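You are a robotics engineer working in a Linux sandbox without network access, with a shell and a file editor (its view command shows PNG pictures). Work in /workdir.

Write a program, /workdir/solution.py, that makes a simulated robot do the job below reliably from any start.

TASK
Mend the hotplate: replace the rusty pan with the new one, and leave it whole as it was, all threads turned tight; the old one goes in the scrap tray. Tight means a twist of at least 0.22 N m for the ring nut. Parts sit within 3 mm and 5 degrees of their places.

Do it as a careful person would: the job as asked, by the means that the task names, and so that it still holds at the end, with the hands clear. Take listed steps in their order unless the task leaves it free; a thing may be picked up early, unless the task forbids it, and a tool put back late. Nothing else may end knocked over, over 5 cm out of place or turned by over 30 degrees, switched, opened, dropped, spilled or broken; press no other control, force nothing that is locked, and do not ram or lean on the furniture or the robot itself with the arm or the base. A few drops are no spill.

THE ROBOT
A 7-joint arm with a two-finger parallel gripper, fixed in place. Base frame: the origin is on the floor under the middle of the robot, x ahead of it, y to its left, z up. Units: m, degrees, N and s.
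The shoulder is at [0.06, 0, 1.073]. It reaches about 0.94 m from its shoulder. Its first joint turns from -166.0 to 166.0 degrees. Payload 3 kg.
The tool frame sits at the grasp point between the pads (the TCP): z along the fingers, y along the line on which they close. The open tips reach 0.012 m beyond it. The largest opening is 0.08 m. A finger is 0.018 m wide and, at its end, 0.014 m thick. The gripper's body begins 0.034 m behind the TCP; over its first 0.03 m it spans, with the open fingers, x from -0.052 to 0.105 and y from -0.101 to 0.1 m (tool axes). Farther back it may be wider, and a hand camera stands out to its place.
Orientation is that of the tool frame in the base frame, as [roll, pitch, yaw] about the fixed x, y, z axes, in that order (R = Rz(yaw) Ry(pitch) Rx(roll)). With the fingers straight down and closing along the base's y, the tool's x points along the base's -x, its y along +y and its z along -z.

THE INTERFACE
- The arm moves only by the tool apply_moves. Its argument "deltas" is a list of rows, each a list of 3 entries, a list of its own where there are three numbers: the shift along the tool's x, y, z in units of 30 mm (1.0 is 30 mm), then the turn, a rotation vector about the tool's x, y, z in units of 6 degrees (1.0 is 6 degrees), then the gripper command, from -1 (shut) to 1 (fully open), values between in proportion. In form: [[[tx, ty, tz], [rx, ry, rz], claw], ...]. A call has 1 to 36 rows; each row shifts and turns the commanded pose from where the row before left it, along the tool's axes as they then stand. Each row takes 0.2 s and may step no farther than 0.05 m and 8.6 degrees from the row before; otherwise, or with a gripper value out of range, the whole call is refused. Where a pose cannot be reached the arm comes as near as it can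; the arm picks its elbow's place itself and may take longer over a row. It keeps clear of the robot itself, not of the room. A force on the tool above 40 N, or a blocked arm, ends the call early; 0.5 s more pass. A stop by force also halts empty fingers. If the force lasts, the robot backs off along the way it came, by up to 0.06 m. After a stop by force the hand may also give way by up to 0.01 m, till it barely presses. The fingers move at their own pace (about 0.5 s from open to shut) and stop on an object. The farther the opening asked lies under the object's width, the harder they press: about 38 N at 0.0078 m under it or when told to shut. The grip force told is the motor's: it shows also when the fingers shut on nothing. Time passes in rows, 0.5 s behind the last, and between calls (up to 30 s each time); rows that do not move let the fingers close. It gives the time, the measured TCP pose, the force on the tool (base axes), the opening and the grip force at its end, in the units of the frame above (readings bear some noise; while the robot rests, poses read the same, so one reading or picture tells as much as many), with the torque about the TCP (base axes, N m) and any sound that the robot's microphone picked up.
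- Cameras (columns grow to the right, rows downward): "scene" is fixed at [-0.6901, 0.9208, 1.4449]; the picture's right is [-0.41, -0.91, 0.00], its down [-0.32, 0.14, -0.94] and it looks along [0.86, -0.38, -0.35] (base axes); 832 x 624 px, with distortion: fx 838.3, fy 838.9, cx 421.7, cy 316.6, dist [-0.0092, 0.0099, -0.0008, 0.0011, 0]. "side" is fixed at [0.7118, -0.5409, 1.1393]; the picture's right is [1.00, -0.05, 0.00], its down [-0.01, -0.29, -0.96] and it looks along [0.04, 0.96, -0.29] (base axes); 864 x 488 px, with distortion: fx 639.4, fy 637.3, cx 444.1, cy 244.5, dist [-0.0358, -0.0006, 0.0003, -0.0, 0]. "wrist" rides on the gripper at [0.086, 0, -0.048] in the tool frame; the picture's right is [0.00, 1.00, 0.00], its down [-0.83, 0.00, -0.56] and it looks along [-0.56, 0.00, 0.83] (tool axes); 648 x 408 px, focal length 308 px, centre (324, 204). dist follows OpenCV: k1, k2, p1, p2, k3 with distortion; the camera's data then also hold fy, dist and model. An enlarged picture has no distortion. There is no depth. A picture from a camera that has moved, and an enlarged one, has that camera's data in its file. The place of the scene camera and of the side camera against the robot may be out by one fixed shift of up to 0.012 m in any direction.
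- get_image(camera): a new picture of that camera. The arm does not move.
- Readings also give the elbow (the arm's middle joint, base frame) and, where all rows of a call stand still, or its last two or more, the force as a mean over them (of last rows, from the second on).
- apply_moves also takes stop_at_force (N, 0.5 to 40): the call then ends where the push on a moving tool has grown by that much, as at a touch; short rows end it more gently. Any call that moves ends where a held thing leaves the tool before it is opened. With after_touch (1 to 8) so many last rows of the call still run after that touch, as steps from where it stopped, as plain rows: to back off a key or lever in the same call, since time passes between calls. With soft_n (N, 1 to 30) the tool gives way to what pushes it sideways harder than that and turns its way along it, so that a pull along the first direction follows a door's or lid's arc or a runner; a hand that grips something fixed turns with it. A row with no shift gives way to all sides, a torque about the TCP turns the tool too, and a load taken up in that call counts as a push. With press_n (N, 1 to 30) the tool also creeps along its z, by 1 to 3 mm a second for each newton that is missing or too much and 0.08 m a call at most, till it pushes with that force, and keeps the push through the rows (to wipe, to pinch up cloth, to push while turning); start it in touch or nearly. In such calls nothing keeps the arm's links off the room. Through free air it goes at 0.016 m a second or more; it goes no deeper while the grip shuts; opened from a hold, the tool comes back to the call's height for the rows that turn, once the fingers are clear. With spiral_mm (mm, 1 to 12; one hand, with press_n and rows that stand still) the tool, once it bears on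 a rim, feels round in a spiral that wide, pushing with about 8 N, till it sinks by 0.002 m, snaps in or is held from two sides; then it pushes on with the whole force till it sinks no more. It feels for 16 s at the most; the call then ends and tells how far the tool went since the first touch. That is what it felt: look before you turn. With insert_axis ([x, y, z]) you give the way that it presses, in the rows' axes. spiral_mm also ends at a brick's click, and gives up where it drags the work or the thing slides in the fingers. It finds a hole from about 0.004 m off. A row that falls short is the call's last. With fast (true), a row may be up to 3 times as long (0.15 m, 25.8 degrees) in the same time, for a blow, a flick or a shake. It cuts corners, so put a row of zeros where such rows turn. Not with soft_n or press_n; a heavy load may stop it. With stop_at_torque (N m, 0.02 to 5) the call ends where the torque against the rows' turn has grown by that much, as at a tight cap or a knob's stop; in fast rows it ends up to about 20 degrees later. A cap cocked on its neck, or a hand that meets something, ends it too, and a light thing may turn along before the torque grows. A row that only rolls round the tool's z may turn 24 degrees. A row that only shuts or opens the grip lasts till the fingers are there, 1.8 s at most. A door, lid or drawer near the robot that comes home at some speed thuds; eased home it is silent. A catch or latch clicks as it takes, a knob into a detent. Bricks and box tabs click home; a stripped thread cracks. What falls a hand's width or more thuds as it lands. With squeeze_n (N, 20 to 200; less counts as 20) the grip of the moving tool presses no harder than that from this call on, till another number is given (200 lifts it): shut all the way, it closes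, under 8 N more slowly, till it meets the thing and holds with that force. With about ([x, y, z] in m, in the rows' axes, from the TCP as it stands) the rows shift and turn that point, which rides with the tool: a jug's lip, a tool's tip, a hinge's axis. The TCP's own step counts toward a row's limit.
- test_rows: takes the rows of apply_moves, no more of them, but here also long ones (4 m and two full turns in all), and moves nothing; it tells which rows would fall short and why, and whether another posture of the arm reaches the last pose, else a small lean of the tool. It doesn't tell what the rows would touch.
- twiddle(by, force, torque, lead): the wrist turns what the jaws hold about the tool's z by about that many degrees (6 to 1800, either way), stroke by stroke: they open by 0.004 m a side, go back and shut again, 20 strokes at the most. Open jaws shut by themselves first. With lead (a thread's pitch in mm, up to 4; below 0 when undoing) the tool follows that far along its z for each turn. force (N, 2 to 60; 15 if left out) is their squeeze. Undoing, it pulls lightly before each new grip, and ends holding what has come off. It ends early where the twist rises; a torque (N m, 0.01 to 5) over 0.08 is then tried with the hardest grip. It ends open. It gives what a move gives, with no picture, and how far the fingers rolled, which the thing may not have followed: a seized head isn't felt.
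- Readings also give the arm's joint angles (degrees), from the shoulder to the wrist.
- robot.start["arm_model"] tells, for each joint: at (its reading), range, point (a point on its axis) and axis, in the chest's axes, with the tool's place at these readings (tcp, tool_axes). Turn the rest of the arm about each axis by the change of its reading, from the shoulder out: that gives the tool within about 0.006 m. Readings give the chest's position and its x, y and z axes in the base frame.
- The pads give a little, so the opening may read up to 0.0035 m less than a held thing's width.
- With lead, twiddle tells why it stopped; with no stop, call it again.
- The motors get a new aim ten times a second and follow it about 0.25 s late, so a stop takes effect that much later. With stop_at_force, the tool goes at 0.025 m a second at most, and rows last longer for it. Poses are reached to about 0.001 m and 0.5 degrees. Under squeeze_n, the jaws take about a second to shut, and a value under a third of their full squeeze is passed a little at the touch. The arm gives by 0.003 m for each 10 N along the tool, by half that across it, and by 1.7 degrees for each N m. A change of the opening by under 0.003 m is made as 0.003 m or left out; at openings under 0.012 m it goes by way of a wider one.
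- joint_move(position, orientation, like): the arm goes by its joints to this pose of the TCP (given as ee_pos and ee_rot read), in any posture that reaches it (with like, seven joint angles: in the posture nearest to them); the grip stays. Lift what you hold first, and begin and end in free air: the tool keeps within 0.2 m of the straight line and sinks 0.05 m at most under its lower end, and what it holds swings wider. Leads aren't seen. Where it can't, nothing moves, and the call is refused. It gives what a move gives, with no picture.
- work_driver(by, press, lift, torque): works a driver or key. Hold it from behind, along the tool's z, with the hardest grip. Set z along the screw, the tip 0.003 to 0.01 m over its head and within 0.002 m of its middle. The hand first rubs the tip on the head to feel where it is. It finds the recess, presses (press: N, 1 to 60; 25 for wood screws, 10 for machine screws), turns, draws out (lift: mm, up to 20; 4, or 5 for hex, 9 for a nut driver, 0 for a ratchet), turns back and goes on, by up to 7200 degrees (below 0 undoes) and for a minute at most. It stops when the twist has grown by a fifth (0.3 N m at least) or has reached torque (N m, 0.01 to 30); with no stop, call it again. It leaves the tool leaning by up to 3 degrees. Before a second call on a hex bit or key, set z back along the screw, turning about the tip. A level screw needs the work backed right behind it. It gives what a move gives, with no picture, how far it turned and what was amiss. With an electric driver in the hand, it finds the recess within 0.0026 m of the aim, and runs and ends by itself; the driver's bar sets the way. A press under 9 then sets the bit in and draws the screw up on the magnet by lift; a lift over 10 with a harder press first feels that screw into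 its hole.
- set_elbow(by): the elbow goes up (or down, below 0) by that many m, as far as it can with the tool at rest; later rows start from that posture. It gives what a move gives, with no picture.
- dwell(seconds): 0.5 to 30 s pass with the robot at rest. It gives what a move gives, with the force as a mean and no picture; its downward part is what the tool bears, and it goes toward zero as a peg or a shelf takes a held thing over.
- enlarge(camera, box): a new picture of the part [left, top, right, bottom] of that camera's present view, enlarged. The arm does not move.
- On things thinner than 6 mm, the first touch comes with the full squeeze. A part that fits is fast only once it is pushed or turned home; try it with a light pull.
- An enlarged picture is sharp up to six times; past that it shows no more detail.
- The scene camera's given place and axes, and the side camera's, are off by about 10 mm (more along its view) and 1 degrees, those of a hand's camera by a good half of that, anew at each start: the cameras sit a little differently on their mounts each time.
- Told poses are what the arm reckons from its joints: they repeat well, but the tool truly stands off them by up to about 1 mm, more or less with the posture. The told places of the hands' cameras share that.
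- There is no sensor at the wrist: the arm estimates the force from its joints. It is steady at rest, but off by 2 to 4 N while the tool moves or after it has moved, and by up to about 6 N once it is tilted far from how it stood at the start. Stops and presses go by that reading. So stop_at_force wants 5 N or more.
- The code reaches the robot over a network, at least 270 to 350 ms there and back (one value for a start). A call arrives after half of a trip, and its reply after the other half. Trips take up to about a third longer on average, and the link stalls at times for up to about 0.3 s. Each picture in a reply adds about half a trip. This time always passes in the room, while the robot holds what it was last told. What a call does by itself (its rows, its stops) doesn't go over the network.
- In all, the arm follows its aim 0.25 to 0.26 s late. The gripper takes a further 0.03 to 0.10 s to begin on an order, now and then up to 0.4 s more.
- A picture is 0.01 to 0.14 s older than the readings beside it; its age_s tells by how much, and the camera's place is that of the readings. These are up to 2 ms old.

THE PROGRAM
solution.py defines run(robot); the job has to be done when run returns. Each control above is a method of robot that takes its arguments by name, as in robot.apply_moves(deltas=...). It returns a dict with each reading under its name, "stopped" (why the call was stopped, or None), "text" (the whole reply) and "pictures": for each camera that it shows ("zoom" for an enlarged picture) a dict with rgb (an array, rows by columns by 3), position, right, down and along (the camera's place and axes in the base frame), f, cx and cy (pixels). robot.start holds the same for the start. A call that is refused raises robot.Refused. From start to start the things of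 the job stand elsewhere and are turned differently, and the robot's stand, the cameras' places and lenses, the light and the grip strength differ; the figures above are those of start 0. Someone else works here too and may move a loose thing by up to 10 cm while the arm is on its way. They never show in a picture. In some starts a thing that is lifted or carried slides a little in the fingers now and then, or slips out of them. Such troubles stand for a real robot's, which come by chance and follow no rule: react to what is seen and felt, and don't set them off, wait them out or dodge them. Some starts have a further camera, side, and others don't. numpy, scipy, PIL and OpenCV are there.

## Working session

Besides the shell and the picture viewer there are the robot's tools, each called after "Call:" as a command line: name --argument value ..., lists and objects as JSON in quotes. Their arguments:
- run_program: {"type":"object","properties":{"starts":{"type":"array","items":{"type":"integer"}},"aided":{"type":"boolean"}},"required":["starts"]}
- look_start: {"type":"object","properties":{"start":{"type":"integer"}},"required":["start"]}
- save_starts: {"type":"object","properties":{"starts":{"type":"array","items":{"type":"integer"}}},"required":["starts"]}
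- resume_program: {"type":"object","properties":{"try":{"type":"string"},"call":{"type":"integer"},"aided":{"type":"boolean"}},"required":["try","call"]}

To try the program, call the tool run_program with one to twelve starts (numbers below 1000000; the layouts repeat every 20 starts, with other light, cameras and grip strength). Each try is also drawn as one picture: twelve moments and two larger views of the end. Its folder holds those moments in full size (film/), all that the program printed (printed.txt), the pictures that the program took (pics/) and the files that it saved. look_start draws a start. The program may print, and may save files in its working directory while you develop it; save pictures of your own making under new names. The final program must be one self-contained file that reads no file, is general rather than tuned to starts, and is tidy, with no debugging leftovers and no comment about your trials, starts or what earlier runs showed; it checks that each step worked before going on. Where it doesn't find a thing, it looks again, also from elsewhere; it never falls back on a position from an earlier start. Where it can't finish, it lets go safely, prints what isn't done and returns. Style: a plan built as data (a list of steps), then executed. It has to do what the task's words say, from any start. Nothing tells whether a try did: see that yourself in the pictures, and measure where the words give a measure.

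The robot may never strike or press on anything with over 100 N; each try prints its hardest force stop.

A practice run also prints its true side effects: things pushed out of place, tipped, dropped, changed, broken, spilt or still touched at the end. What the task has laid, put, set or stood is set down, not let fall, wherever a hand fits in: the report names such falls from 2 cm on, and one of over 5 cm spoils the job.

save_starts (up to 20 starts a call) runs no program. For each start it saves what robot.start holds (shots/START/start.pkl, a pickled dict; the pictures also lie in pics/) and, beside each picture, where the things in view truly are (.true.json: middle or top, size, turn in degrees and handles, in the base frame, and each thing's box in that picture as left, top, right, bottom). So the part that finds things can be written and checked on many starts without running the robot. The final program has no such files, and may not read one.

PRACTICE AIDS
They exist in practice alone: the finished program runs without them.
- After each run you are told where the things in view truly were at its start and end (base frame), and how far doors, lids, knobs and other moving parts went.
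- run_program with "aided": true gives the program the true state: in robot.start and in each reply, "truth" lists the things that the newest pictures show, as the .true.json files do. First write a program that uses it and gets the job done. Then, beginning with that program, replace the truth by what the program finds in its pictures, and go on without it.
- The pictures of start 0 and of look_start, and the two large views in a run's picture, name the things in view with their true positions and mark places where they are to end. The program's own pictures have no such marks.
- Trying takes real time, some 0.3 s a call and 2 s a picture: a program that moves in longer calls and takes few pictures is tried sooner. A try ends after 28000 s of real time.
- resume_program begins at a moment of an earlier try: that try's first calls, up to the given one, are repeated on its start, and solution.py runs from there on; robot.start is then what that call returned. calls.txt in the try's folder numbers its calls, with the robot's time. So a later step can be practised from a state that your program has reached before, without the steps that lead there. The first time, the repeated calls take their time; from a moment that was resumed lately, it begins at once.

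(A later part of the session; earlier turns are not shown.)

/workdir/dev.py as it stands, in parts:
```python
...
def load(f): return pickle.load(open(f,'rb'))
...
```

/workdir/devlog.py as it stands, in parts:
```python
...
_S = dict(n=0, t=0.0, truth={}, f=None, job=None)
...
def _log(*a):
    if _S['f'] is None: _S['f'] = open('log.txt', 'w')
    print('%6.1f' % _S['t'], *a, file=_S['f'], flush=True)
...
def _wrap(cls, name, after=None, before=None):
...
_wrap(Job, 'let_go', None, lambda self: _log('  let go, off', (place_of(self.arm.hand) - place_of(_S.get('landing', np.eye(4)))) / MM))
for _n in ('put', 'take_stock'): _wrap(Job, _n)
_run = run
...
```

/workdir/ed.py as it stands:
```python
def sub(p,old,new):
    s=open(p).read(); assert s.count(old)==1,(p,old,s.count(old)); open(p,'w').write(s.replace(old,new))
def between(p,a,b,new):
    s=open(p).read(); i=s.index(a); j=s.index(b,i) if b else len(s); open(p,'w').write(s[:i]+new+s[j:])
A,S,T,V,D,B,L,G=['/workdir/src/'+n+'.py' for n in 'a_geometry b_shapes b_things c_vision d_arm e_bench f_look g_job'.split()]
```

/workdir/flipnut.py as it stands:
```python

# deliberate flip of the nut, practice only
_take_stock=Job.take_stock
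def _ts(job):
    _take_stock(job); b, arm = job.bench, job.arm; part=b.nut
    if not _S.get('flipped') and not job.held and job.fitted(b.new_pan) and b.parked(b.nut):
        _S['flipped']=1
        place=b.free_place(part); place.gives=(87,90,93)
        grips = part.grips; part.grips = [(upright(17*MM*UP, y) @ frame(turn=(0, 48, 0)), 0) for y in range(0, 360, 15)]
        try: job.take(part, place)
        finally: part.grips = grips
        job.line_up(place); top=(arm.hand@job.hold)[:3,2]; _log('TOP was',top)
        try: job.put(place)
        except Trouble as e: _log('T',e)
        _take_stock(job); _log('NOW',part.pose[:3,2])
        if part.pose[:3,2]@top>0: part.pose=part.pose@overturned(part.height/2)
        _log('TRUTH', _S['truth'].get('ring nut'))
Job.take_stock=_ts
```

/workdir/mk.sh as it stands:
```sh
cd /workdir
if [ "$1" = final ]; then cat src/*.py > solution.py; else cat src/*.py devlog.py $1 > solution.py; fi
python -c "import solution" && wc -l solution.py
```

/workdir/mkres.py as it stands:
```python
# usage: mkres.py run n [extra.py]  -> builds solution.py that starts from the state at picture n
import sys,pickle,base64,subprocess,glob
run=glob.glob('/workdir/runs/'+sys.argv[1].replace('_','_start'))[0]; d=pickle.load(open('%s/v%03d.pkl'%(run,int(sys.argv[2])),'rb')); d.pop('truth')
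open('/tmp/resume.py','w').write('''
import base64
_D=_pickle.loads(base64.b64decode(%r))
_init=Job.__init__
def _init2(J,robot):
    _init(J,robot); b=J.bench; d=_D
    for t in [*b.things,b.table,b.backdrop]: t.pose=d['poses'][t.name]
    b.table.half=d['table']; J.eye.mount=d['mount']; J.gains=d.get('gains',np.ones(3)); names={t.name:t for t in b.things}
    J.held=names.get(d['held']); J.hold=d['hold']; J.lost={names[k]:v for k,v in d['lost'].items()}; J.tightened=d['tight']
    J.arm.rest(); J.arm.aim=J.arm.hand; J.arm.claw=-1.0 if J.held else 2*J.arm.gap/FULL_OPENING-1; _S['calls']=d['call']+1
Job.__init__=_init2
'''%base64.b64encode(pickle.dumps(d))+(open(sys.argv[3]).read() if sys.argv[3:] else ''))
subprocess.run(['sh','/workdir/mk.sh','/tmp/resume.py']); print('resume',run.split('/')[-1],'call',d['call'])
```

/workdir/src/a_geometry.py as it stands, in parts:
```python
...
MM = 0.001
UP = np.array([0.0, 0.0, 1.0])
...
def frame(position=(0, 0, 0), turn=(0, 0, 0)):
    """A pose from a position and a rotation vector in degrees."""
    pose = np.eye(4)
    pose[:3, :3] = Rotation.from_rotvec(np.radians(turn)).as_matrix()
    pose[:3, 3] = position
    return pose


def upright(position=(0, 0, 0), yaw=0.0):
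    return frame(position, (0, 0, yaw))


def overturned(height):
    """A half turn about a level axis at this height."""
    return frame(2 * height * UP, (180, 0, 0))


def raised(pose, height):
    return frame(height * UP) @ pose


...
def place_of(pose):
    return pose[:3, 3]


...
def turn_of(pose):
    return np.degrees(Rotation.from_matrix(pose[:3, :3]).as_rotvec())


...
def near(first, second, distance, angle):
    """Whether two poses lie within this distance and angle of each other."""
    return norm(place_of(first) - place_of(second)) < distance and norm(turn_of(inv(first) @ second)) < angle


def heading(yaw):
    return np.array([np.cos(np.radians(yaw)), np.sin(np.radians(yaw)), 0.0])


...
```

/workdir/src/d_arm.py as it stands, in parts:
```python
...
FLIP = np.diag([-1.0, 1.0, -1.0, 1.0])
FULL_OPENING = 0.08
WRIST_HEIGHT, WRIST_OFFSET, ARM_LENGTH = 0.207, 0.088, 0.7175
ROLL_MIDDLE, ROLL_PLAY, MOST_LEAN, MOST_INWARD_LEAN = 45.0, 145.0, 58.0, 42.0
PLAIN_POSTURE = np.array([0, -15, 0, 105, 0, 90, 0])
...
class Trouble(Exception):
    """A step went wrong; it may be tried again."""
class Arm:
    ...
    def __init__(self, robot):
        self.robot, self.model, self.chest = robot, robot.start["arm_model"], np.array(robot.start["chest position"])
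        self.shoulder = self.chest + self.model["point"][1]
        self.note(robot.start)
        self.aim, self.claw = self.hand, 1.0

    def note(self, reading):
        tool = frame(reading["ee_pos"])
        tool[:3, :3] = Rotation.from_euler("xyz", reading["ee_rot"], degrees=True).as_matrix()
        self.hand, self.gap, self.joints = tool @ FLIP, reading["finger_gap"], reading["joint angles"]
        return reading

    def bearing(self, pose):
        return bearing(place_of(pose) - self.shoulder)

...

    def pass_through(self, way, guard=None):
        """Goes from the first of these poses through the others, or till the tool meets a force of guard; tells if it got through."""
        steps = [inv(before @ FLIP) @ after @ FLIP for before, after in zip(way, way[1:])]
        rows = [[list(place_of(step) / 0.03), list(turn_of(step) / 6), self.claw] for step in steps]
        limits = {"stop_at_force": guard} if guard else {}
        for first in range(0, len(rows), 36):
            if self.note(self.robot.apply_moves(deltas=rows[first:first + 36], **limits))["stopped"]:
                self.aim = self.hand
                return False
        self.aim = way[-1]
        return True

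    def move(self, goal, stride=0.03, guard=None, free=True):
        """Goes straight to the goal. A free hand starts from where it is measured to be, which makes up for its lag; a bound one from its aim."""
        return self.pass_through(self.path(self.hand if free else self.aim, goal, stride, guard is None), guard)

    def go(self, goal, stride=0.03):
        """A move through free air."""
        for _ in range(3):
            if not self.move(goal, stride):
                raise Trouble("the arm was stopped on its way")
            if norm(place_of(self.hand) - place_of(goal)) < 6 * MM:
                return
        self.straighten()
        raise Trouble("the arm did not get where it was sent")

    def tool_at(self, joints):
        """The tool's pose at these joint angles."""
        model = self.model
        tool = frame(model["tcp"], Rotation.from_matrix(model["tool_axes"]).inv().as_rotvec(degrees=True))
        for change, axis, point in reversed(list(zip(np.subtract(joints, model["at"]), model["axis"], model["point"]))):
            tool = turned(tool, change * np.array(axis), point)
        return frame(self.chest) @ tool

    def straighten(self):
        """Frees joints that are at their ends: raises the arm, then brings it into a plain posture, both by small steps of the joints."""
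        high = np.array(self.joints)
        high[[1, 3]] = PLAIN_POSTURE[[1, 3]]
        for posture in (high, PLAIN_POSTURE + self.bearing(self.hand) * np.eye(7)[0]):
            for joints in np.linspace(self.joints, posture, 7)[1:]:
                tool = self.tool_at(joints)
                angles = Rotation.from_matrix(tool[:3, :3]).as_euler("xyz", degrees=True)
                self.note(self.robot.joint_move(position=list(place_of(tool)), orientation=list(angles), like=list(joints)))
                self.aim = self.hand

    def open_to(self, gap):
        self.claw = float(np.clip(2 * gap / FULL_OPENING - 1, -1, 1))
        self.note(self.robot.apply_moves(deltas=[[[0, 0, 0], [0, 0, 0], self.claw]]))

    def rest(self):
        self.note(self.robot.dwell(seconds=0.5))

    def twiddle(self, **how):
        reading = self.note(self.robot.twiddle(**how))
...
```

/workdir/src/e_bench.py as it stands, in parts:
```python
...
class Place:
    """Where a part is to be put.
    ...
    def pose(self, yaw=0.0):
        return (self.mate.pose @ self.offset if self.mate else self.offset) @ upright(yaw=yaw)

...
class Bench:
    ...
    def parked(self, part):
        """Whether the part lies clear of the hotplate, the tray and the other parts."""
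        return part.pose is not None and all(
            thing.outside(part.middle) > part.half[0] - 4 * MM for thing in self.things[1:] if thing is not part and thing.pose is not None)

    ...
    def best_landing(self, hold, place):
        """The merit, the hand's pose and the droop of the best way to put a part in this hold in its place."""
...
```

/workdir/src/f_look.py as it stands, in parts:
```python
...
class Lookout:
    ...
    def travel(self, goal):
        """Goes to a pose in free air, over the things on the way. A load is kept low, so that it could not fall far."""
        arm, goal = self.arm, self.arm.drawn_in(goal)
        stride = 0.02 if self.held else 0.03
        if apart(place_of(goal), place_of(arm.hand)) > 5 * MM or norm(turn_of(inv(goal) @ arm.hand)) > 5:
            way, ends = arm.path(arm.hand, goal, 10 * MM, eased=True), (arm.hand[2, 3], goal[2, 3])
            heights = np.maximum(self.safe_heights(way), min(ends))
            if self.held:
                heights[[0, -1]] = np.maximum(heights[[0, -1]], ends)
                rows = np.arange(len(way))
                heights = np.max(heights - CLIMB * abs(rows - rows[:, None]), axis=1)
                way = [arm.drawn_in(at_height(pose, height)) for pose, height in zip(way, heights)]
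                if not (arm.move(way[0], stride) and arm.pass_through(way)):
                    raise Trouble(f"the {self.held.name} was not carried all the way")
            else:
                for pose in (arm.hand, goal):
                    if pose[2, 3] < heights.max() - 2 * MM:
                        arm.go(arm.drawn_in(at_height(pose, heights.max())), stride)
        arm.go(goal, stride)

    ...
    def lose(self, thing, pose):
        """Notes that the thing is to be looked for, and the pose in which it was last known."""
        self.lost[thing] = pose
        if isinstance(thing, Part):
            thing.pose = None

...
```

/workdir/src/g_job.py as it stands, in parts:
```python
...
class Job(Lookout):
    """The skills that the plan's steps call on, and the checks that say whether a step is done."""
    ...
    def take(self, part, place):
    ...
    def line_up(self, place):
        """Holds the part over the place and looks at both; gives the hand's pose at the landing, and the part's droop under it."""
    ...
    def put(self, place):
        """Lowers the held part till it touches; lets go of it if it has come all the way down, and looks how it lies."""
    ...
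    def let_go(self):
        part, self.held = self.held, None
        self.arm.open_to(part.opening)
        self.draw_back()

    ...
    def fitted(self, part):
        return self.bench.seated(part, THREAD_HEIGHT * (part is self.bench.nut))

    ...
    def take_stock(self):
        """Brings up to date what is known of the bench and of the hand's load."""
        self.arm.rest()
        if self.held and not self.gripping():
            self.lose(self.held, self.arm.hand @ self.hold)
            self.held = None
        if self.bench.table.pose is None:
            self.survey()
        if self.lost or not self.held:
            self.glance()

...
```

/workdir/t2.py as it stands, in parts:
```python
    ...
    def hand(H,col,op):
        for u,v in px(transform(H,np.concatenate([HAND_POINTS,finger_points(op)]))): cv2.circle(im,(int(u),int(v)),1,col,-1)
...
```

Call:
resume_program --try "061_start359" --call 247 --aided true

```text
start 359: the program ran to its end; ended at 599 s after 12 calls; force stops 0; side effects: none; picture: runs/063_start359/film.png
truly, at the start (base frame, m): hotplate middle [0.446, 0.41, 0.793], turned -42.0 degrees; new pan middle [0.581, 0.275, 0.756], turned 131.0 degrees; flame crown middle [0.447, 0.411, 0.839], turned -42.0 degrees; burner cap middle [0.447, 0.411, 0.85], turned -42.0 degrees; pot grate middle [0.447, 0.411, 0.844], turned -42.0 degrees; ring nut middle [0.447, 0.411, 0.821], turned -42.0 degrees; rusty pan middle [0.447, 0.411, 0.819], turned -42.0 degrees; scrap tray top [0.326, 0.589, 0.751], turned -44.0 degrees; scrap tray middle [0.326, 0.589, 0.759], turned -44.0 degrees; maple pastry board middle [0.49, 0.442, 0.741], turned -44.0 degrees
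truly, at the end (base frame, m): hotplate middle [0.446, 0.409, 0.793], turned -42.0 degrees; new pan middle [0.581, 0.275, 0.756], turned 131.0 degrees; flame crown middle [0.695, 0.288, 0.757], turned -120.0 degrees; burner cap middle [0.661, 0.359, 0.755], turned 105.0 degrees; pot grate middle [0.767, 0.077, 0.769], turned -45.0 degrees; ring nut middle [0.592, 0.172, 0.755], turned 73.0 degrees; rusty pan middle [0.447, 0.41, 0.819], turned -42.0 degrees; scrap tray top [0.326, 0.589, 0.751], turned -44.0 degrees
now [-51.6 -99.   46.8 134.2  60.8 122.5 -60.6] [ 301.5  276.2 1136.3] tilt 5 FK [ 301.6  276.3 1136.7]
refused [-51.6 -85.   46.8 129.3  60.8 122.5 -60.6] [ 312.6  287.3 1167.2]
refused [-51.6 -71.   46.8 124.5  60.8 122.5 -60.6] [ 328.8  289.8 1200.7]
ok [-46.7 -53.2  46.2 120.3  58.3 118.3 -58.2] [ 350.3  282.9 1234.1] tilt 28 FK [ 349.7  283.2 1233.9]
ok [-47.  -39.9  45.3 115.2  58.7 119.2 -58.7] [ 378.6  265.7 1265.7] tilt 39 FK [ 378.9  265.4 1265.1]
ok [-49.2 -27.6  45.6 109.8  59.8 121.4 -59.8] [ 412.3  238.5 1289.9] tilt 49 FK [ 412.3  238.5 1290.1]
ok [-50.8 -14.5  46.4 104.8  60.4 122.4 -60.4] [ 450.4  202.9 1303.5] tilt 60 FK [ 450.3  203.4 1303.7]
ok [-30.7 -13.9  35.9 104.9  49.7 116.3 -49.7] [ 428.6  232.4 1286.8] tilt 50 FK [ 428.6  232.4 1286.9]
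ok [-16.1 -14.6  29.8 105.   40.  111.3 -40.1] [ 410.2  255.2 1274.5] tilt 40 FK [ 409.5  255.6 1274.5]
ok [ -0.7 -14.7  23.  104.9  30.2 106.2 -30.1] [ 396.3  275.4 1267.2] tilt 30 FK [ 396.2  275.6 1267.4]
ok [ 16.1 -14.9  15.  105.2  20.3 100.6 -20. ] [ 386.7  296.1 1265.2] tilt 20 FK [ 386.3  296.7 1264.6]
ok [ 31.1 -15.    8.7 105.   10.3  95.3 -10.4] [ 379.1  322.4 1268.2] tilt 10 FK [ 378.7  322.4 1268.3]
ok [ 46.7 -15.    1.8 104.9   0.4  90.1  -0.2] [ 369.6  353.7 1275.3] tilt 0 FK [ 369.4  353.6 1275.7]
```

```bash
cd /workdir; python - <<'E'
from ed import *
between(D,"    def pass_through(","    def move(",'''    def pass_through(self, way, guard=None):
        """Goes from the first of these poses through the others, or till the tool meets a force of guard; tells if nothing stopped it."""
        steps = [inv(before @ FLIP) @ after @ FLIP for before, after in zip(way, way[1:])]
        rows = [[list(place_of(step) / 0.03), list(turn_of(step) / 6), self.claw] for step in steps]
        limits = {"stop_at_force": guard} if guard else {}
        for first in range(0, len(rows), 36):
            self.stopped = self.note(self.robot.apply_moves(deltas=rows[first:first + 36], **limits))["stopped"]
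            if self.stopped:
                break
        self.aim = self.hand if self.stopped else way[-1]
        return not self.stopped

''')
between(D,"    def go(","    def tool_at(",'''    def go(self, goal, stride=0.03):
        """A move through free air."""
        for _ in range(3):
            if not self.move(goal, stride) or norm(place_of(self.hand) - place_of(goal)) < 6 * MM:
                break
        self.check_arrival(goal, 6 * MM)

    def check_arrival(self, goal, distance):
        if self.stopped and "blocked" not in self.stopped:
            raise Trouble("the arm was stopped on its way")
        if not near(self.hand, goal, distance, 15):
            self.straighten()
            raise Trouble("the arm did not get where it was sent")

''')
between(D,"    def straighten(","    def open_to(",'''    def straighten(self):
        """Frees joints that are at their ends: raises the arm, then brings it into a plain posture, both by small steps of the joints."""
        high = np.array(self.joints)
        high[[1, 3]] = PLAIN_POSTURE[[1, 3]]
        for posture in (high, PLAIN_POSTURE + self.bearing(self.hand) * np.eye(7)[0]):
            for joints in np.linspace(self.joints, posture, 7)[1:]:
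                tool = self.tool_at(joints)
                angles = Rotation.from_matrix(tool[:3, :3]).as_euler("xyz", degrees=True)
                with contextlib.suppress(self.robot.Refused):
                    self.note(self.robot.joint_move(position=list(place_of(tool)), orientation=list(angles), like=list(joints)))
        self.aim = self.hand

    def raise_elbow(self):
        """The elbow wanders aside with the moves; it is brought back up before it can bar the way."""
        aside = heading(self.bearing(self.hand @ frame(WRIST_HEIGHT * UP)) + 90)
        if abs((self.elbow - self.shoulder) @ aside) > ELBOW_PLAY:
            self.note(self.robot.set_elbow(by=0.2))

''')
sub(D,"self.aim, self.claw = self.hand, 1.0","self.aim, self.claw, self.stopped = self.hand, 1.0, None")
sub(D,'''self.hand, self.gap, self.joints = tool @ FLIP, reading["finger_gap"], reading["joint angles"]''','''self.hand, self.gap, self.joints, self.elbow = tool @ FLIP, reading["finger_gap"], reading["joint angles"], reading["elbow"]''')
sub(D,"WRIST_HEIGHT, WRIST_OFFSET, ARM_LENGTH = 0.207, 0.088, 0.7175","WRIST_HEIGHT, WRIST_OFFSET, ARM_LENGTH, ELBOW_PLAY = 0.207, 0.088, 0.7175, 0.08")
sub(L,'''                if not (arm.move(way[0], stride) and arm.pass_through(way)):
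                    raise Trouble(f"the {self.held.name} was not carried all the way")
''','''                arm.go(way[0], stride)
                arm.pass_through(way)
                arm.check_arrival(way[-1], 30 * MM)
''')
sub(L,'''        self.arm.rest()
        picture =''','''        self.arm.raise_elbow()
        self.arm.rest()
        picture =''')
s=open('devlog.py').read()
s=s.replace("for _n in ('put', 'take_stock')","""def _swivel(a): return (a.elbow - a.shoulder) @ heading(a.bearing(a.hand @ frame(WRIST_HEIGHT * UP)) + 90) / MM
_wrap(Arm, 'raise_elbow', lambda a, r: _log('  elbow %.0f -> %.0f' % (_S['sw'], _swivel(a)), np.array(a.joints), 'moved', (place_of(a.hand) - _S['swp']) / MM) if abs(_S['sw']) > 80 else None, lambda a: _S.update(sw=_swivel(a), swp=place_of(a.hand)))
for _n in ('put', 'take_stock')""")
open('devlog.py','w').write(s)
E
sed -i 's/place.gives=(87,90,93)/place.gives=(0,87,90,93); place.release=(lambda hold,give,_r=place.release: _r(hold,give) if give else (frame(5*UP),0.0))/' flipnut.py; ./mk.sh flipnut.py
```

```text
1667 solution.py
```

Call:
run_program --starts '[359,360]' --aided true

```text
start 359: the program ran to its end; ended at 1012 s after 436 calls; force stops 0; side effects: none; picture: runs/064_start359/film.png
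truly, at the start (base frame, m): hotplate middle [0.446, 0.41, 0.793], turned -42.0 degrees; new pan middle [0.581, 0.275, 0.756], turned 131.0 degrees; flame crown middle [0.447, 0.411, 0.839], turned -42.0 degrees; burner cap middle [0.447, 0.411, 0.85], turned -42.0 degrees; pot grate middle [0.447, 0.411, 0.844], turned -42.0 degrees; ring nut middle [0.447, 0.411, 0.821], turned -42.0 degrees; rusty pan middle [0.447, 0.411, 0.819], turned -42.0 degrees; scrap tray top [0.326, 0.589, 0.751], turned -44.0 degrees; scrap tray middle [0.326, 0.589, 0.759], turned -44.0 degrees; maple pastry board middle [0.49, 0.442, 0.741], turned -44.0 degrees
truly, at the end (base frame, m): hotplate middle [0.446, 0.409, 0.793], turned -43.0 degrees; new pan middle [0.446, 0.41, 0.819], turned -169.0 degrees; flame crown middle [0.447, 0.41, 0.839], turned -43.0 degrees; burner cap middle [0.446, 0.41, 0.85], turned -43.0 degrees; pot grate middle [0.447, 0.41, 0.844], turned -43.0 degrees; ring nut middle [0.447, 0.41, 0.821], turned -16.0 degrees; rusty pan middle [0.327, 0.588, 0.76], turned -87.0 degrees; scrap tray top [0.326, 0.589, 0.751], turned -44.0 degrees
Trouble: the hand has no room to take the ring nut.
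The hotplate is mended.

start 360: the program ran to its end; ended at 963 s after 405 calls; force stops 0; side effects: none; picture: runs/064_start360/film.png
truly, at the start (base frame, m): hotplate middle [0.669, 0.31, 0.793], turned -49.0 degrees; new pan middle [0.817, 0.157, 0.756], turned -93.0 degrees; flame crown middle [0.67, 0.311, 0.839], turned -49.0 degrees; burner cap middle [0.67, 0.311, 0.85], turned -49.0 degrees; pot grate middle [0.67, 0.311, 0.844], turned -49.0 degrees; ring nut middle [0.67, 0.311, 0.821], turned -49.0 degrees; rusty pan middle [0.67, 0.311, 0.819], turned -49.0 degrees; scrap tray top [0.562, 0.497, 0.751], turned -48.0 degrees
truly, at the end (base frame, m): hotplate middle [0.669, 0.309, 0.793], turned -49.0 degrees; new pan middle [0.67, 0.309, 0.819], turned 170.0 degrees; flame crown middle [0.669, 0.31, 0.839], turned -50.0 degrees; burner cap middle [0.669, 0.31, 0.85], turned -48.0 degrees; pot grate middle [0.67, 0.31, 0.844], turned -50.0 degrees; ring nut middle [0.669, 0.31, 0.821], turned -28.0 degrees; rusty pan middle [0.562, 0.499, 0.76], turned 16.0 degrees; scrap tray top [0.563, 0.497, 0.751], turned -48.0 degrees
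Trouble: the hand has no room to take the ring nut.
The hotplate is mended.
```

```bash
cd /workdir; for s in 359 360; do echo == $s; grep elbow runs/064_start$s/log.txt | head -40; grep -A24 'TOP was' runs/064_start$s/log.txt | grep -v -E 'glance|elbow|hotplate' | cut -c1-250 ; done
```

```text
== 359
  15.8   elbow -87 -> -64 [ 56.3 -25.5 -24.3 116.8 -10.4  86.9 -56.8] moved [-0.1  0.1  0. ]
 124.7   elbow 121 -> 44 [ 34.3 -41.8   9.1 139.7   6.1  82.1  -7.3] moved [ 0.2 -0.1  0.6]
 176.1   elbow 102 -> 80 [ 25.  -43.1  15.9 139.5  10.9  82.5 -11.7] moved [ 0.1  0.  -0.2]
 205.1   elbow -99 -> -11 [  28.3   47.1    4.2   89.5   -4.3   43.4 -146.3] moved [ 0.1  0.2 -0.2]
 511.0   elbow 172 -> 54 [ 31.6 -42.2  10.9 139.9   7.8  81.9  -8.6] moved [ 0.2 -0.1 -0.2]
 540.0   elbow -107 -> -61 [ 52.6  29.8  21.5 112.6 -40.7  41.3  11.9] moved [-0.7  0.4  0.2]
 604.8   elbow 85 -> 42 [ 16.   23.4  -4.7 130.6  79.1  25.7 -33.7] moved [-0.3 -0.9  0.6]
 948.7   elbow -131 -> -67 [ 65.1 -43.1 -13.3 140.3  -9.3  81.9   9.4] moved [0.1 0.  0. ]
 958.9   elbow 83 -> 32 [ 17.4  37.6 -12.4  98.   10.6  46.1  -0.7] moved [-0.2  0.   0.1]
== 360
 128.7   elbow 84 -> 62 [-16.3 -20.8  30.8 120.6  11.   77.9 -30.4] moved [0.1 0.  0.2]
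 160.2   elbow -113 -> -39 [ 49.9  46.7  15.   86.4 -14.1  48.9 -20.2] moved [ 0.2 -0.4 -0.5]
 580.8   elbow 165 -> 13 [ 47.7  42.7  -9.4  84.4 -31.2  66.9  30.1] moved [ 0.5 -0.6  0.2]
 914.0   elbow -82 -> -36 [ 50.2  43.6  14.7  87.6 -12.5  50.4 -21.5] moved [ 0.4 -0.3 -0.3]
```

```bash
cd /workdir; cat > flipnut.py <<'E'

# deliberate flip of the nut, practice only
_take_stock=Job.take_stock
def _ts(job):
    _take_stock(job); b, arm = job.bench, job.arm; part=b.nut
    if not _S.get('flipped') and not job.held and job.fitted(b.new_pan) and b.parked(b.nut):
        _S['flipped']=1
        spot=place_of(part.pose)
        grips = part.grips; part.grips = [(upright(17*MM*UP, y) @ frame(turn=(0, 48, 0)), 0) for y in range(0, 360, 15)]
        try: job.take(part, None)
        finally: part.grips = grips
        places=[Place(part, upright(spot+19.1*MM*UP,y)@frame(turn=(0,90,0))@frame(-8*MM*UP)) for y in range(0,360,15)]
        place=max(places,key=lambda p:b.best_landing(job.hold,p)[0])
        top=place.pose()[:3,2]; _log('TOP was',top)
        try: job.put(place)
        except Trouble as e: _log('T',e)
        _take_stock(job); _log('NOW',part.pose[:3,2])
        if part.pose[:3,2]@top>0: part.pose=part.pose@overturned(part.height/2)
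        _log('TRUTH', _S['truth'].get('ring nut'))
Job.take_stock=_ts
E
grep -B3 "no room" runs/064_start360/log.txt | cut -c1-120
```

```text
 607.8   v44 follow hotplate score 0.88 shown 0.76 at [669.3 311.  777.9] tilt 0.0 ERR [  0.3   1.  -15.1]
 607.8   v44 follow new pan score 0.85 shown 0.92 at [669.8 310.5 818.6] tilt 0.0 ERR [-0.2  0.5 -0.4]
 615.2   v45 glance tray 0.97/1.00 hotplate 0.91/0.99 grate 0.95/1.00 cap 0.97/1.00 crown 0.88/0.68 nut 0.90/1.00 pan 0.
 617.9 TROUBLE in close_in the hand has no room to take the ring nut
```

```bash
cd /workdir; python mkres.py 064_360 45 flipnut.py
```

```text
1680 solution.py
resume 064_start360 call 277
```

Call:
resume_program --try "064_start360" --call 277 --aided true

```text
start 360: the program crashed; ended at 666 s after 26 calls; force stops 0; side effects: hob nut is still touched; picture: runs/065_start360/film.png
truly, at the start (base frame, m): hotplate middle [0.669, 0.31, 0.793], turned -49.0 degrees; new pan middle [0.817, 0.157, 0.756], turned -93.0 degrees; flame crown middle [0.67, 0.311, 0.839], turned -49.0 degrees; burner cap middle [0.67, 0.311, 0.85], turned -49.0 degrees; pot grate middle [0.67, 0.311, 0.844], turned -49.0 degrees; ring nut middle [0.67, 0.311, 0.821], turned -49.0 degrees; rusty pan middle [0.67, 0.311, 0.819], turned -49.0 degrees; scrap tray top [0.562, 0.497, 0.751], turned -48.0 degrees
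truly, at the end (base frame, m): hotplate middle [0.669, 0.31, 0.793], turned -49.0 degrees; new pan middle [0.67, 0.31, 0.819], turned 170.0 degrees; flame crown middle [0.235, 0.619, 0.745], turned -60.0 degrees; burner cap middle [0.843, 0.046, 0.755], turned -119.0 degrees; pot grate middle [0.394, 0.664, 0.769], turned 45.0 degrees; ring nut middle [0.459, 0.447, 0.799], turned -52.0 degrees; rusty pan middle [0.562, 0.499, 0.76], turned 16.0 degrees; scrap tray top [0.563, 0.498, 0.751], turned -48.0 degrees; scrap tray middle [0.563, 0.498, 0.759], turned -48.0 degrees; maple pastry board middle [0.716, 0.34, 0.741], turned -48.0 degrees
Traceback (most recent call last):
  File "solution.py", line 1648, in run
    try: _run(_Robot(robot))
         ~~~~^^^^^^^^^^^^^^^
  File "solution.py", line 1555, in run
    job.take_stock()
    ~~~~~~~~~~~~~~^^
  File "solution.py", line 1677, in _ts
    _take_stock(job); _log('NOW',part.pose[:3,2])
                                 ~~~~~~~~~^^^^^^
TypeError: 'NoneType' object is not subscriptable
```

```bash
cd /workdir; head -50 runs/065_start360/log.txt | grep -v -E 'glance|hotplate' | cut -c1-330
```

```text
 635.3   v2 follow ring nut score 0.92 shown 1.00 at [456.5 444.  754.7] tilt 0.0 ERR [-0.5 -0.  -0.3]
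 640.2   gripped at tilt 48 roll 132 off [ 0.  -0.4  0.4]
 643.8   taken gap 37.4 force 27.5
 643.8 TOP was [-0.7 -0.7  0. ]
 658.6   v3 held ring nut None score 0.93 shown 0.83 at [456.7 446.2 803.7] tilt 88.4 ERR [-0.3  0.2 -0.3] changed [-0.   0.1  0.3] 0.7
 658.6   lined up tilt 41 roll -4 droop 0.0
 664.2 TROUBLE in put the ring nut does not go down into its place
 664.2 T the ring nut does not go down into its place
 665.6 END cpu 1 pictures 3
```

```bash
cd /workdir; python - <<'E'
s=open('flipnut.py').read()
s=s.replace("""        try: job.put(place)
        except Trouble as e: _log('T',e)
""","""        landing,_=job.line_up(place); arm.move(raised(landing,-4*MM),2*MM,6); _log('OFF',(place_of(arm.hand)-place_of(landing))/MM)
        job.lose(part,arm.hand@job.hold); job.let_go()
""")
open('flipnut.py','w').write(s)
E
python mkres.py 064_360 45 flipnut.py
```

```text
1680 solution.py
resume 064_start360 call 277
```

Call:
resume_program --try "064_start360" --call 277 --aided true

```text
start 360: the program ran to its end; ended at 1022 s after 156 calls; force stops 0; side effects: none; picture: runs/066_start360/film.png
truly, at the start (base frame, m): hotplate middle [0.669, 0.31, 0.793], turned -49.0 degrees; new pan middle [0.817, 0.157, 0.756], turned -93.0 degrees; flame crown middle [0.67, 0.311, 0.839], turned -49.0 degrees; burner cap middle [0.67, 0.311, 0.85], turned -49.0 degrees; pot grate middle [0.67, 0.311, 0.844], turned -49.0 degrees; ring nut middle [0.67, 0.311, 0.821], turned -49.0 degrees; rusty pan middle [0.67, 0.311, 0.819], turned -49.0 degrees; scrap tray top [0.562, 0.497, 0.751], turned -48.0 degrees
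truly, at the end (base frame, m): hotplate middle [0.669, 0.31, 0.793], turned -49.0 degrees; new pan middle [0.67, 0.31, 0.819], turned 170.0 degrees; flame crown middle [0.669, 0.311, 0.839], turned -49.0 degrees; burner cap middle [0.669, 0.311, 0.85], turned -52.0 degrees; pot grate middle [0.669, 0.31, 0.844], turned -49.0 degrees; ring nut middle [0.669, 0.31, 0.821], turned -27.0 degrees; rusty pan middle [0.562, 0.499, 0.76], turned 16.0 degrees; scrap tray top [0.563, 0.497, 0.751], turned -48.0 degrees
Trouble: the ring nut did not come up with the fingers.
The hotplate is mended.
```

```bash
cd /workdir; head -56 runs/066_start360/log.txt | grep -v -E 'glance|hotplate' | cut -c1-330
```

```text
 635.3   v2 follow ring nut score 0.93 shown 1.00 at [456.6 444.1 754.6] tilt 0.0 ERR [-0.4  0.1 -0.4]
 640.2   gripped at tilt 48 roll 132 off [ 0.  -0.1 -0.2]
 643.6   stop[292] apply_moves stopped in row 2: the held thing left the tool; the  [-1.8 -0.1 -0.2] gap 0.0
 643.6   v2 LOSE ring nut
 643.6   let go, off [456.4 444.  786.7]
 647.9 TROUBLE in take the ring nut did not come up with the fingers
 675.4   v5 examine ring nut True flat 0.95 at [456.4 444.  754.5] tilt 0.0 ERR [-0.6  0.  -0.5] cpu 0
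 681.0 STEP[310] fit ring nut
 688.7   v7 follow ring nut score 0.95 shown 1.00 at [456.3 443.9 754.7] tilt 0.0 ERR [-0.7 -0.1 -0.3]
 693.8   gripped at tilt 0 roll -3 off [-0.5  0.2  0.6]
 697.9   taken gap 36.4 force 28.0
 707.7   v8 held ring nut None score 0.94 shown 0.95 at [669.3 311.8 881.7] tilt 0.4 ERR [-0.7  0.8 -0.3] changed [ 0.7  0.1 -0.6] 0.3
 707.7   lined up tilt 0 roll -1 droop 0.0
 715.1   let go, off [ 0.4  0.2 -0.1]
 720.7   v9 follow ring nut score 0.87 shown 0.79 at [668.8 311.2 825.3] tilt 0.0 ERR [-1.2  0.2  0.3]
 728.0 STEP[335] tighten ring nut
 734.9   v11 follow ring nut score 0.88 shown 0.80 at [669.2 311.4 825.4] tilt 0.0 ERR [-0.8  0.4  0.4]
 740.0   gripped at tilt 0 roll -1 off [ 0.5 -0.6 -0.2]
 790.8   twiddle 720.0 None [-0.06, 0.05, 0.07] [0.6691, 0.3108, 0.8293]
 828.1   stop[343] twiddle the twist at the wrist rose to the torque asked for [ 0.6  0.4 -1.1] gap 0.0556
 828.1   twiddle 380.0 the twist at the wrist rose to the torque asked for [-0.06, -0.17, 0.01] [0.669, 0.3109, 0.8274]
 835.1   twiddle 45.0 None [0.0, 0.07, 0.15] [0.6689, 0.3107, 0.827]
 848.5   stop[345] twiddle the twist at the wrist rose to the torque asked for [-0.7  0.4 -0.8] gap 0.0576
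 848.5   twiddle 14.0 the twist at the wrist rose to the torque asked for [-0.03, -0.05, 0.23] [0.6684, 0.311, 0.8268]
 854.1   v12 follow ring nut score 0.94 shown 0.74 at [669.2 311.  820.6] tilt 0.0 ERR [ 0.2  1.  -0.4]
 861.4 STEP[354] fit flame crown
 870.5   v14 follow flame crown score 0.96 shown 1.00 at [234.3 618.5 744.9] tilt 0.0 ERR [-0.7 -0.5 -0.1]
 875.6   gripped at tilt 0 roll -59 off [0.1 0.1 0.7]
 879.3   taken gap 53.6 force 27.7
 895.9   v15 held flame crown None score 0.91 shown 0.93 at [669.9 311.2 884.5] tilt 0.2 ERR [-0.1  0.2  0.5] changed [-0.2  0.  -0.2] 0.4
 895.9   lined up tilt 0 roll -1 droop 0.0
 902.6   let go, off [ 0.4 -0.2  0.2]
 908.7   v16 follow flame crown score 0.94 shown 0.90 at [669.  311.2 839. ] tilt 0.0 ERR [ 0.   0.2 -0. ]
 916.1 STEP[380] fit burner cap
 925.0   v18 follow burner cap score 0.99 shown 1.00 at [843.   46.4 754.2] tilt 0.0 ERR [ 0.   0.4 -0.8]
 930.0   gripped at tilt 0 roll -19 off [ 0.1 -0.1  0.1]
 934.2   taken gap 55.0 force 27.9
 945.6   v19 held burner cap None score 0.93 shown 0.96 at [670.2 312.3 891.9] tilt 0.7 ERR [ 0.2  1.3 -1.1] changed [ 0.8  0.1 -0.5] 0.4
 945.6   lined up tilt 0 roll 29 droop 0.0
 952.0   let go, off [ 0.6  0.8 -0.2]
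 957.7   v20 follow burner cap score 0.94 shown 1.00 at [669.3 311.5 849.6] tilt 0.0 ERR [ 0.3  0.5 -0.4]
 964.8 STEP[405] fit pot grate
```

```bash
cd /workdir; python - <<'E'
s=open('flipnut.py').read()
s=s.replace("        _S['flipped']=1\n","").replace("        job.lose(part,arm.hand@job.hold)","        _S['flipped']=1; job.lose(part,arm.hand@job.hold)")
open('flipnut.py','w').write(s)
E
python mkres.py 064_360 45 flipnut.py
```

```text
1679 solution.py
resume 064_start360 call 277
```

Call:
resume_program --try "064_start360" --call 277 --aided true

```text
start 360: the program ran to its end; ended at 748 s after 77 calls; force stops 0; side effects: none; picture: runs/067_start360/film.png
truly, at the start (base frame, m): hotplate middle [0.669, 0.31, 0.793], turned -49.0 degrees; new pan middle [0.817, 0.157, 0.756], turned -93.0 degrees; flame crown middle [0.67, 0.311, 0.839], turned -49.0 degrees; burner cap middle [0.67, 0.311, 0.85], turned -49.0 degrees; pot grate middle [0.67, 0.311, 0.844], turned -49.0 degrees; ring nut middle [0.67, 0.311, 0.821], turned -49.0 degrees; rusty pan middle [0.67, 0.311, 0.819], turned -49.0 degrees; scrap tray top [0.562, 0.497, 0.751], turned -48.0 degrees
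truly, at the end (base frame, m): hotplate middle [0.669, 0.31, 0.793], turned -49.0 degrees; new pan middle [0.67, 0.31, 0.819], turned 170.0 degrees; flame crown middle [0.235, 0.619, 0.745], turned -60.0 degrees; burner cap middle [0.843, 0.046, 0.755], turned -119.0 degrees; pot grate middle [0.394, 0.664, 0.769], turned 45.0 degrees; ring nut middle [0.439, 0.427, 0.755], turned 26.0 degrees; rusty pan middle [0.562, 0.499, 0.76], turned 16.0 degrees; scrap tray top [0.563, 0.498, 0.751], turned -48.0 degrees
Trouble: the hand has no room to take the ring nut.
Trouble: the hand has no room to take the ring nut.
Trouble: the hand has no room to take the ring nut.
Trouble: the hand has no room to take the ring nut.
Trouble: the hand has no room to take the ring nut.
Trouble: the hand has no room to take the ring nut.
Trouble: the hand has no room to take the ring nut.
Trouble: the hand has no room to take the ring nut.
Not done: put the ring nut on its thread; tighten the ring nut; fit the flame crown; fit the burner cap; fit the pot grate.
```

```bash
cd /workdir; grep -A40 'TOP was' runs/067_start360/log.txt | grep -v -E 'glance|hotplate' | cut -c1-330
```

```text
 643.9 TOP was [-0.7 -0.7  0. ]
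 658.6   v3 held ring nut None score 0.93 shown 0.85 at [456.6 445.4 800.6] tilt 89.6 ERR [-0.4  0.4 -0.4] changed [-1.8  0.1 -0.5] 1.4
 658.6   lined up tilt 41 roll -4 droop 0.0
 662.7 OFF [ 0.8  1.7 23.7]
 662.7   v3 LOSE ring nut
 662.7   let go, off [ 0.8  1.7 23.7]
 676.0   elbow -160 -> -32 [ 63.2 -33.7  -8.8 138.9  -5.   74.5  16.3] moved [-0.1  0.4 -0.3]
 690.9   v6 examine ring nut True flat 0.95 at [438.7 426.9 754.5] tilt 0.0 ERR [-0.3 -0.1 -0.5] cpu 1
 696.6 NOW [0. 0. 1.]
 696.6 TRUTH {'name': 'ring nut', 'centre': [0.439, 0.427, 0.755], 'size': [0.037, 0.037, 0.016], 'yaw': 26.0, 'tilt': 180, 'foot_top_z': [0.747, 0.763]}
 696.6 STEP[317] fit ring nut
 699.0 TROUBLE in close_in the hand has no room to take the ring nut
 702.8 STEP[322] fit ring nut
 705.2 TROUBLE in close_in the hand has no room to take the ring nut
 709.1 STEP[327] fit ring nut
 711.5 TROUBLE in close_in the hand has no room to take the ring nut
 715.3 STEP[332] fit ring nut
 717.9 TROUBLE in close_in the hand has no room to take the ring nut
 721.7 STEP[337] fit ring nut
 724.1 TROUBLE in close_in the hand has no room to take the ring nut
 728.0 STEP[342] fit ring nut
 730.3 TROUBLE in close_in the hand has no room to take the ring nut
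 734.1 STEP[347] fit ring nut
 736.5 TROUBLE in close_in the hand has no room to take the ring nut
 740.3 STEP[352] fit ring nut
 742.7 TROUBLE in close_in the hand has no room to take the ring nut
 747.6 END cpu 8 pictures 14
```

```bash
cd /workdir; python mkres.py 067_360 7; python - <<'E'
import pickle
d=pickle.load(open('/workdir/runs/067_start360/v007.pkl','rb')); print(d['call'], d['poses']['ring nut'])
E
grep -n "get_image" runs/067_start360/calls.txt | sed -n 45,56p
```

```text
1660 solution.py
resume 067_start360 call 317
317 [[-0.47481243  0.88008702  0.          0.43865253]
 [-0.88008702 -0.47481243  0.          0.42690391]
 [ 0.          0.          1.          0.74653547]
 [ 0.          0.          0.          1.        ]]
277:277 615.6 s get_image
282:282 621.5 s get_image
288:288 635.7 s get_image
298:298 659.0 s get_image
308:308 677.8 s get_image
311:311 684.5 s get_image
314:314 691.3 s get_image
317:317 697.0 s get_image
322:322 703.2 s get_image
327:327 709.5 s get_image
332:332 715.9 s get_image
337:337 722.1 s get_image
```

Call:
resume_program --try "067_start360" --call 317 --aided true

```text
start 360: the program ran to its end; ended at 1075 s after 145 calls; force stops 0; side effects: none; picture: runs/068_start360/film.png
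truly, at the start (base frame, m): hotplate middle [0.669, 0.31, 0.793], turned -49.0 degrees; new pan middle [0.817, 0.157, 0.756], turned -93.0 degrees; flame crown middle [0.67, 0.311, 0.839], turned -49.0 degrees; burner cap middle [0.67, 0.311, 0.85], turned -49.0 degrees; pot grate middle [0.67, 0.311, 0.844], turned -49.0 degrees; ring nut middle [0.67, 0.311, 0.821], turned -49.0 degrees; rusty pan middle [0.67, 0.311, 0.819], turned -49.0 degrees; scrap tray top [0.562, 0.497, 0.751], turned -48.0 degrees
truly, at the end (base frame, m): hotplate middle [0.669, 0.31, 0.793], turned -49.0 degrees; new pan middle [0.671, 0.31, 0.819], turned 170.0 degrees; flame crown middle [0.67, 0.31, 0.839], turned -50.0 degrees; burner cap middle [0.67, 0.311, 0.85], turned -48.0 degrees; pot grate middle [0.671, 0.311, 0.844], turned -49.0 degrees; ring nut middle [0.67, 0.311, 0.821], turned -4.0 degrees; rusty pan middle [0.562, 0.499, 0.76], turned 16.0 degrees; scrap tray top [0.563, 0.497, 0.751], turned -48.0 degrees
Trouble: the pot grate is not where it should be.
The hotplate is mended.
```

```bash
cd /workdir; head -30 runs/068_start360/log.txt | grep -v -E 'glance|hotplate' | cut -c1-230
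```

```text
 702.7 STEP[322] fit ring nut
 710.9   v2 follow ring nut score 0.95 shown 1.00 at [437.7 425.6 754.5] tilt 0.0 ERR [-0.3  0.6 -0.5]
 715.9   gripped at tilt 0 roll -1 off [ 0.1 -0.3  0.1]
 719.6   taken gap 37.6 force 27.7
 729.8   v3 held ring nut None score 0.92 shown 1.00 at [669.1 310.9 883. ] tilt 0.3 ERR [ 0.1 -0.1 -1. ] changed [-0.1  0.   1. ] 0.4
 729.8   lined up tilt 0 roll -1 droop 0.0
 737.2   let go, off [-0.2  0.1  0.2]
 742.9   v4 follow ring nut score 0.86 shown 0.81 at [669.  311.1 825.5] tilt 0.0 ERR [-0.   0.1  0.5]
 750.2 STEP[347] tighten ring nut
 757.2   v6 follow ring nut score 0.85 shown 0.80 at [669.  311.2 825.4] tilt 0.0 ERR [0.  0.2 0.4]
 762.5   gripped at tilt 0 roll -1 off [ 0.2 -0.   0.5]
 813.3   twiddle 720.0 None [-0.06, 0.1, 0.14] [0.6687, 0.3112, 0.8284]
 849.4   stop[355] twiddle the twist at the wrist rose to the torque asked for [ 0.3  1.7 -0.4] gap 0.0576
 849.4   twiddle 380.0 the twist at the wrist rose to the torque asked for [-0.21, -0.02, 0.09] [0.669, 0.3105, 0.8267]
 861.6   stop[356] twiddle the twist at the wrist rose to the torque asked for [ 0.8  0.8 -1.7] gap 0.0556
 861.6   twiddle 1.0 the twist at the wrist rose to the torque asked for [-0.15, 0.08, 0.11] [0.6692, 0.3108, 0.8269]
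 867.3   v7 follow ring nut score 0.96 shown 0.76 at [669.4 311.3 820.7] tilt 0.0 ERR [-0.6  0.3 -0.3]
 874.6 STEP[365] fit flame crown
 883.7   v9 follow flame crown score 0.96 shown 1.00 at [234.2 618.6 744.9] tilt 0.0 ERR [-0.8 -0.4 -0.1]
 888.7   gripped at tilt 0 roll -59 off [-0.4 -0.2  0.3]
 892.9   taken gap 53.6 force 27.7
 909.4   v10 held flame crown None score 0.92 shown 0.91 at [669.6 312.4 884.2] tilt 0.5 ERR [-0.4  0.4  0.2] changed [ 0.4 -0.  -0.2] 0.3
```

```bash
cd /workdir; tail -22 runs/068_start360/log.txt | cut -c1-230
```

```text
 969.6   v15 follow hotplate score 0.89 shown 0.69 at [669.5 311.5 778.1] tilt 0.0 ERR [  0.5   1.5 -14.9]
 969.6   v15 follow burner cap score 0.97 shown 1.00 at [670.  311.8 849.4] tilt 0.0 ERR [ 0.   0.8 -0.6]
 976.9   v16 glance tray 0.97/1.00 hotplate 0.90/0.88 grate 0.95/1.00 cap 0.96/1.00 crown 0.64/0.26 nut 0.00/0.14 pan 0.92/1.00 pan 0.95/0.84
 976.9 STEP[416] fit pot grate
 985.7   elbow -99 -> -40 [ 49.   44.   16.3  87.1 -14.5  51.  -20.4] moved [ 0.1 -0.1  0.5]
 987.1      slanted 0.28 at [408.9 684.1 772.4] tilt 12.5 ERR [ -4.1 -45.9   3.4]
 987.1   v17 LOSE pot grate
 987.1 TROUBLE in follow the pot grate is not where it should be
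1010.3   v20 examine pot grate True flat 0.95 at [412.7 729.6 768.6] tilt 0.0 ERR [-0.3 -0.4 -0.4] cpu 1
1017.9   v21 glance tray 0.97/1.00 hotplate 0.89/0.88 grate 0.95/1.00 cap 0.96/1.00 crown 0.64/0.26 nut 0.00/0.16 pan 0.91/1.00 pan 0.97/0.84
1017.9 STEP[435] fit pot grate
1026.5   v22 follow pot grate score 0.94 shown 0.96 at [412.9 729.5 768.7] tilt 0.0 ERR [-0.1 -0.5 -0.3]
1031.6   gripped at tilt 0 roll 29 off [ 0.5  0.1 -0.4]
1035.2   taken gap 8.0 force 27.5
1049.6   v23 held pot grate None score 0.93 shown 0.73 at [669.4 311.6 886.4] tilt 0.4 ERR [-0.6  0.6 -0.6] changed [-0.2  0.1  0. ] 0.4
1049.6   v23 follow hotplate score 0.91 shown 0.66 at [669.6 311.1 778.3] tilt 0.0 ERR [  0.6   1.1 -14.7]
1049.6   lined up tilt 0 roll -33 droop 0.0
1056.2   let go, off [ 0.9  0.1 -0.1]
1061.9   v24 follow hotplate score 0.84 shown 0.51 at [669.4 311.4 778.2] tilt 0.0 ERR [  0.4   1.4 -14.8]
1061.9   v24 follow pot grate score 0.94 shown 0.95 at [670.3 311.5 843.6] tilt 0.0 ERR [-0.7  0.5 -0.4]
1068.8   v25 glance tray 0.97/1.00 hotplate 0.88/0.66 grate 0.92/0.98 cap 0.96/0.66 crown 0.44/0.19 nut 0.00/0.14 pan 0.91/1.00 pan 0.94/0.67
1074.5 END cpu 15 pictures 25
```

```bash
cd /workdir; ./mk.sh
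```

```text
1649 solution.py
```

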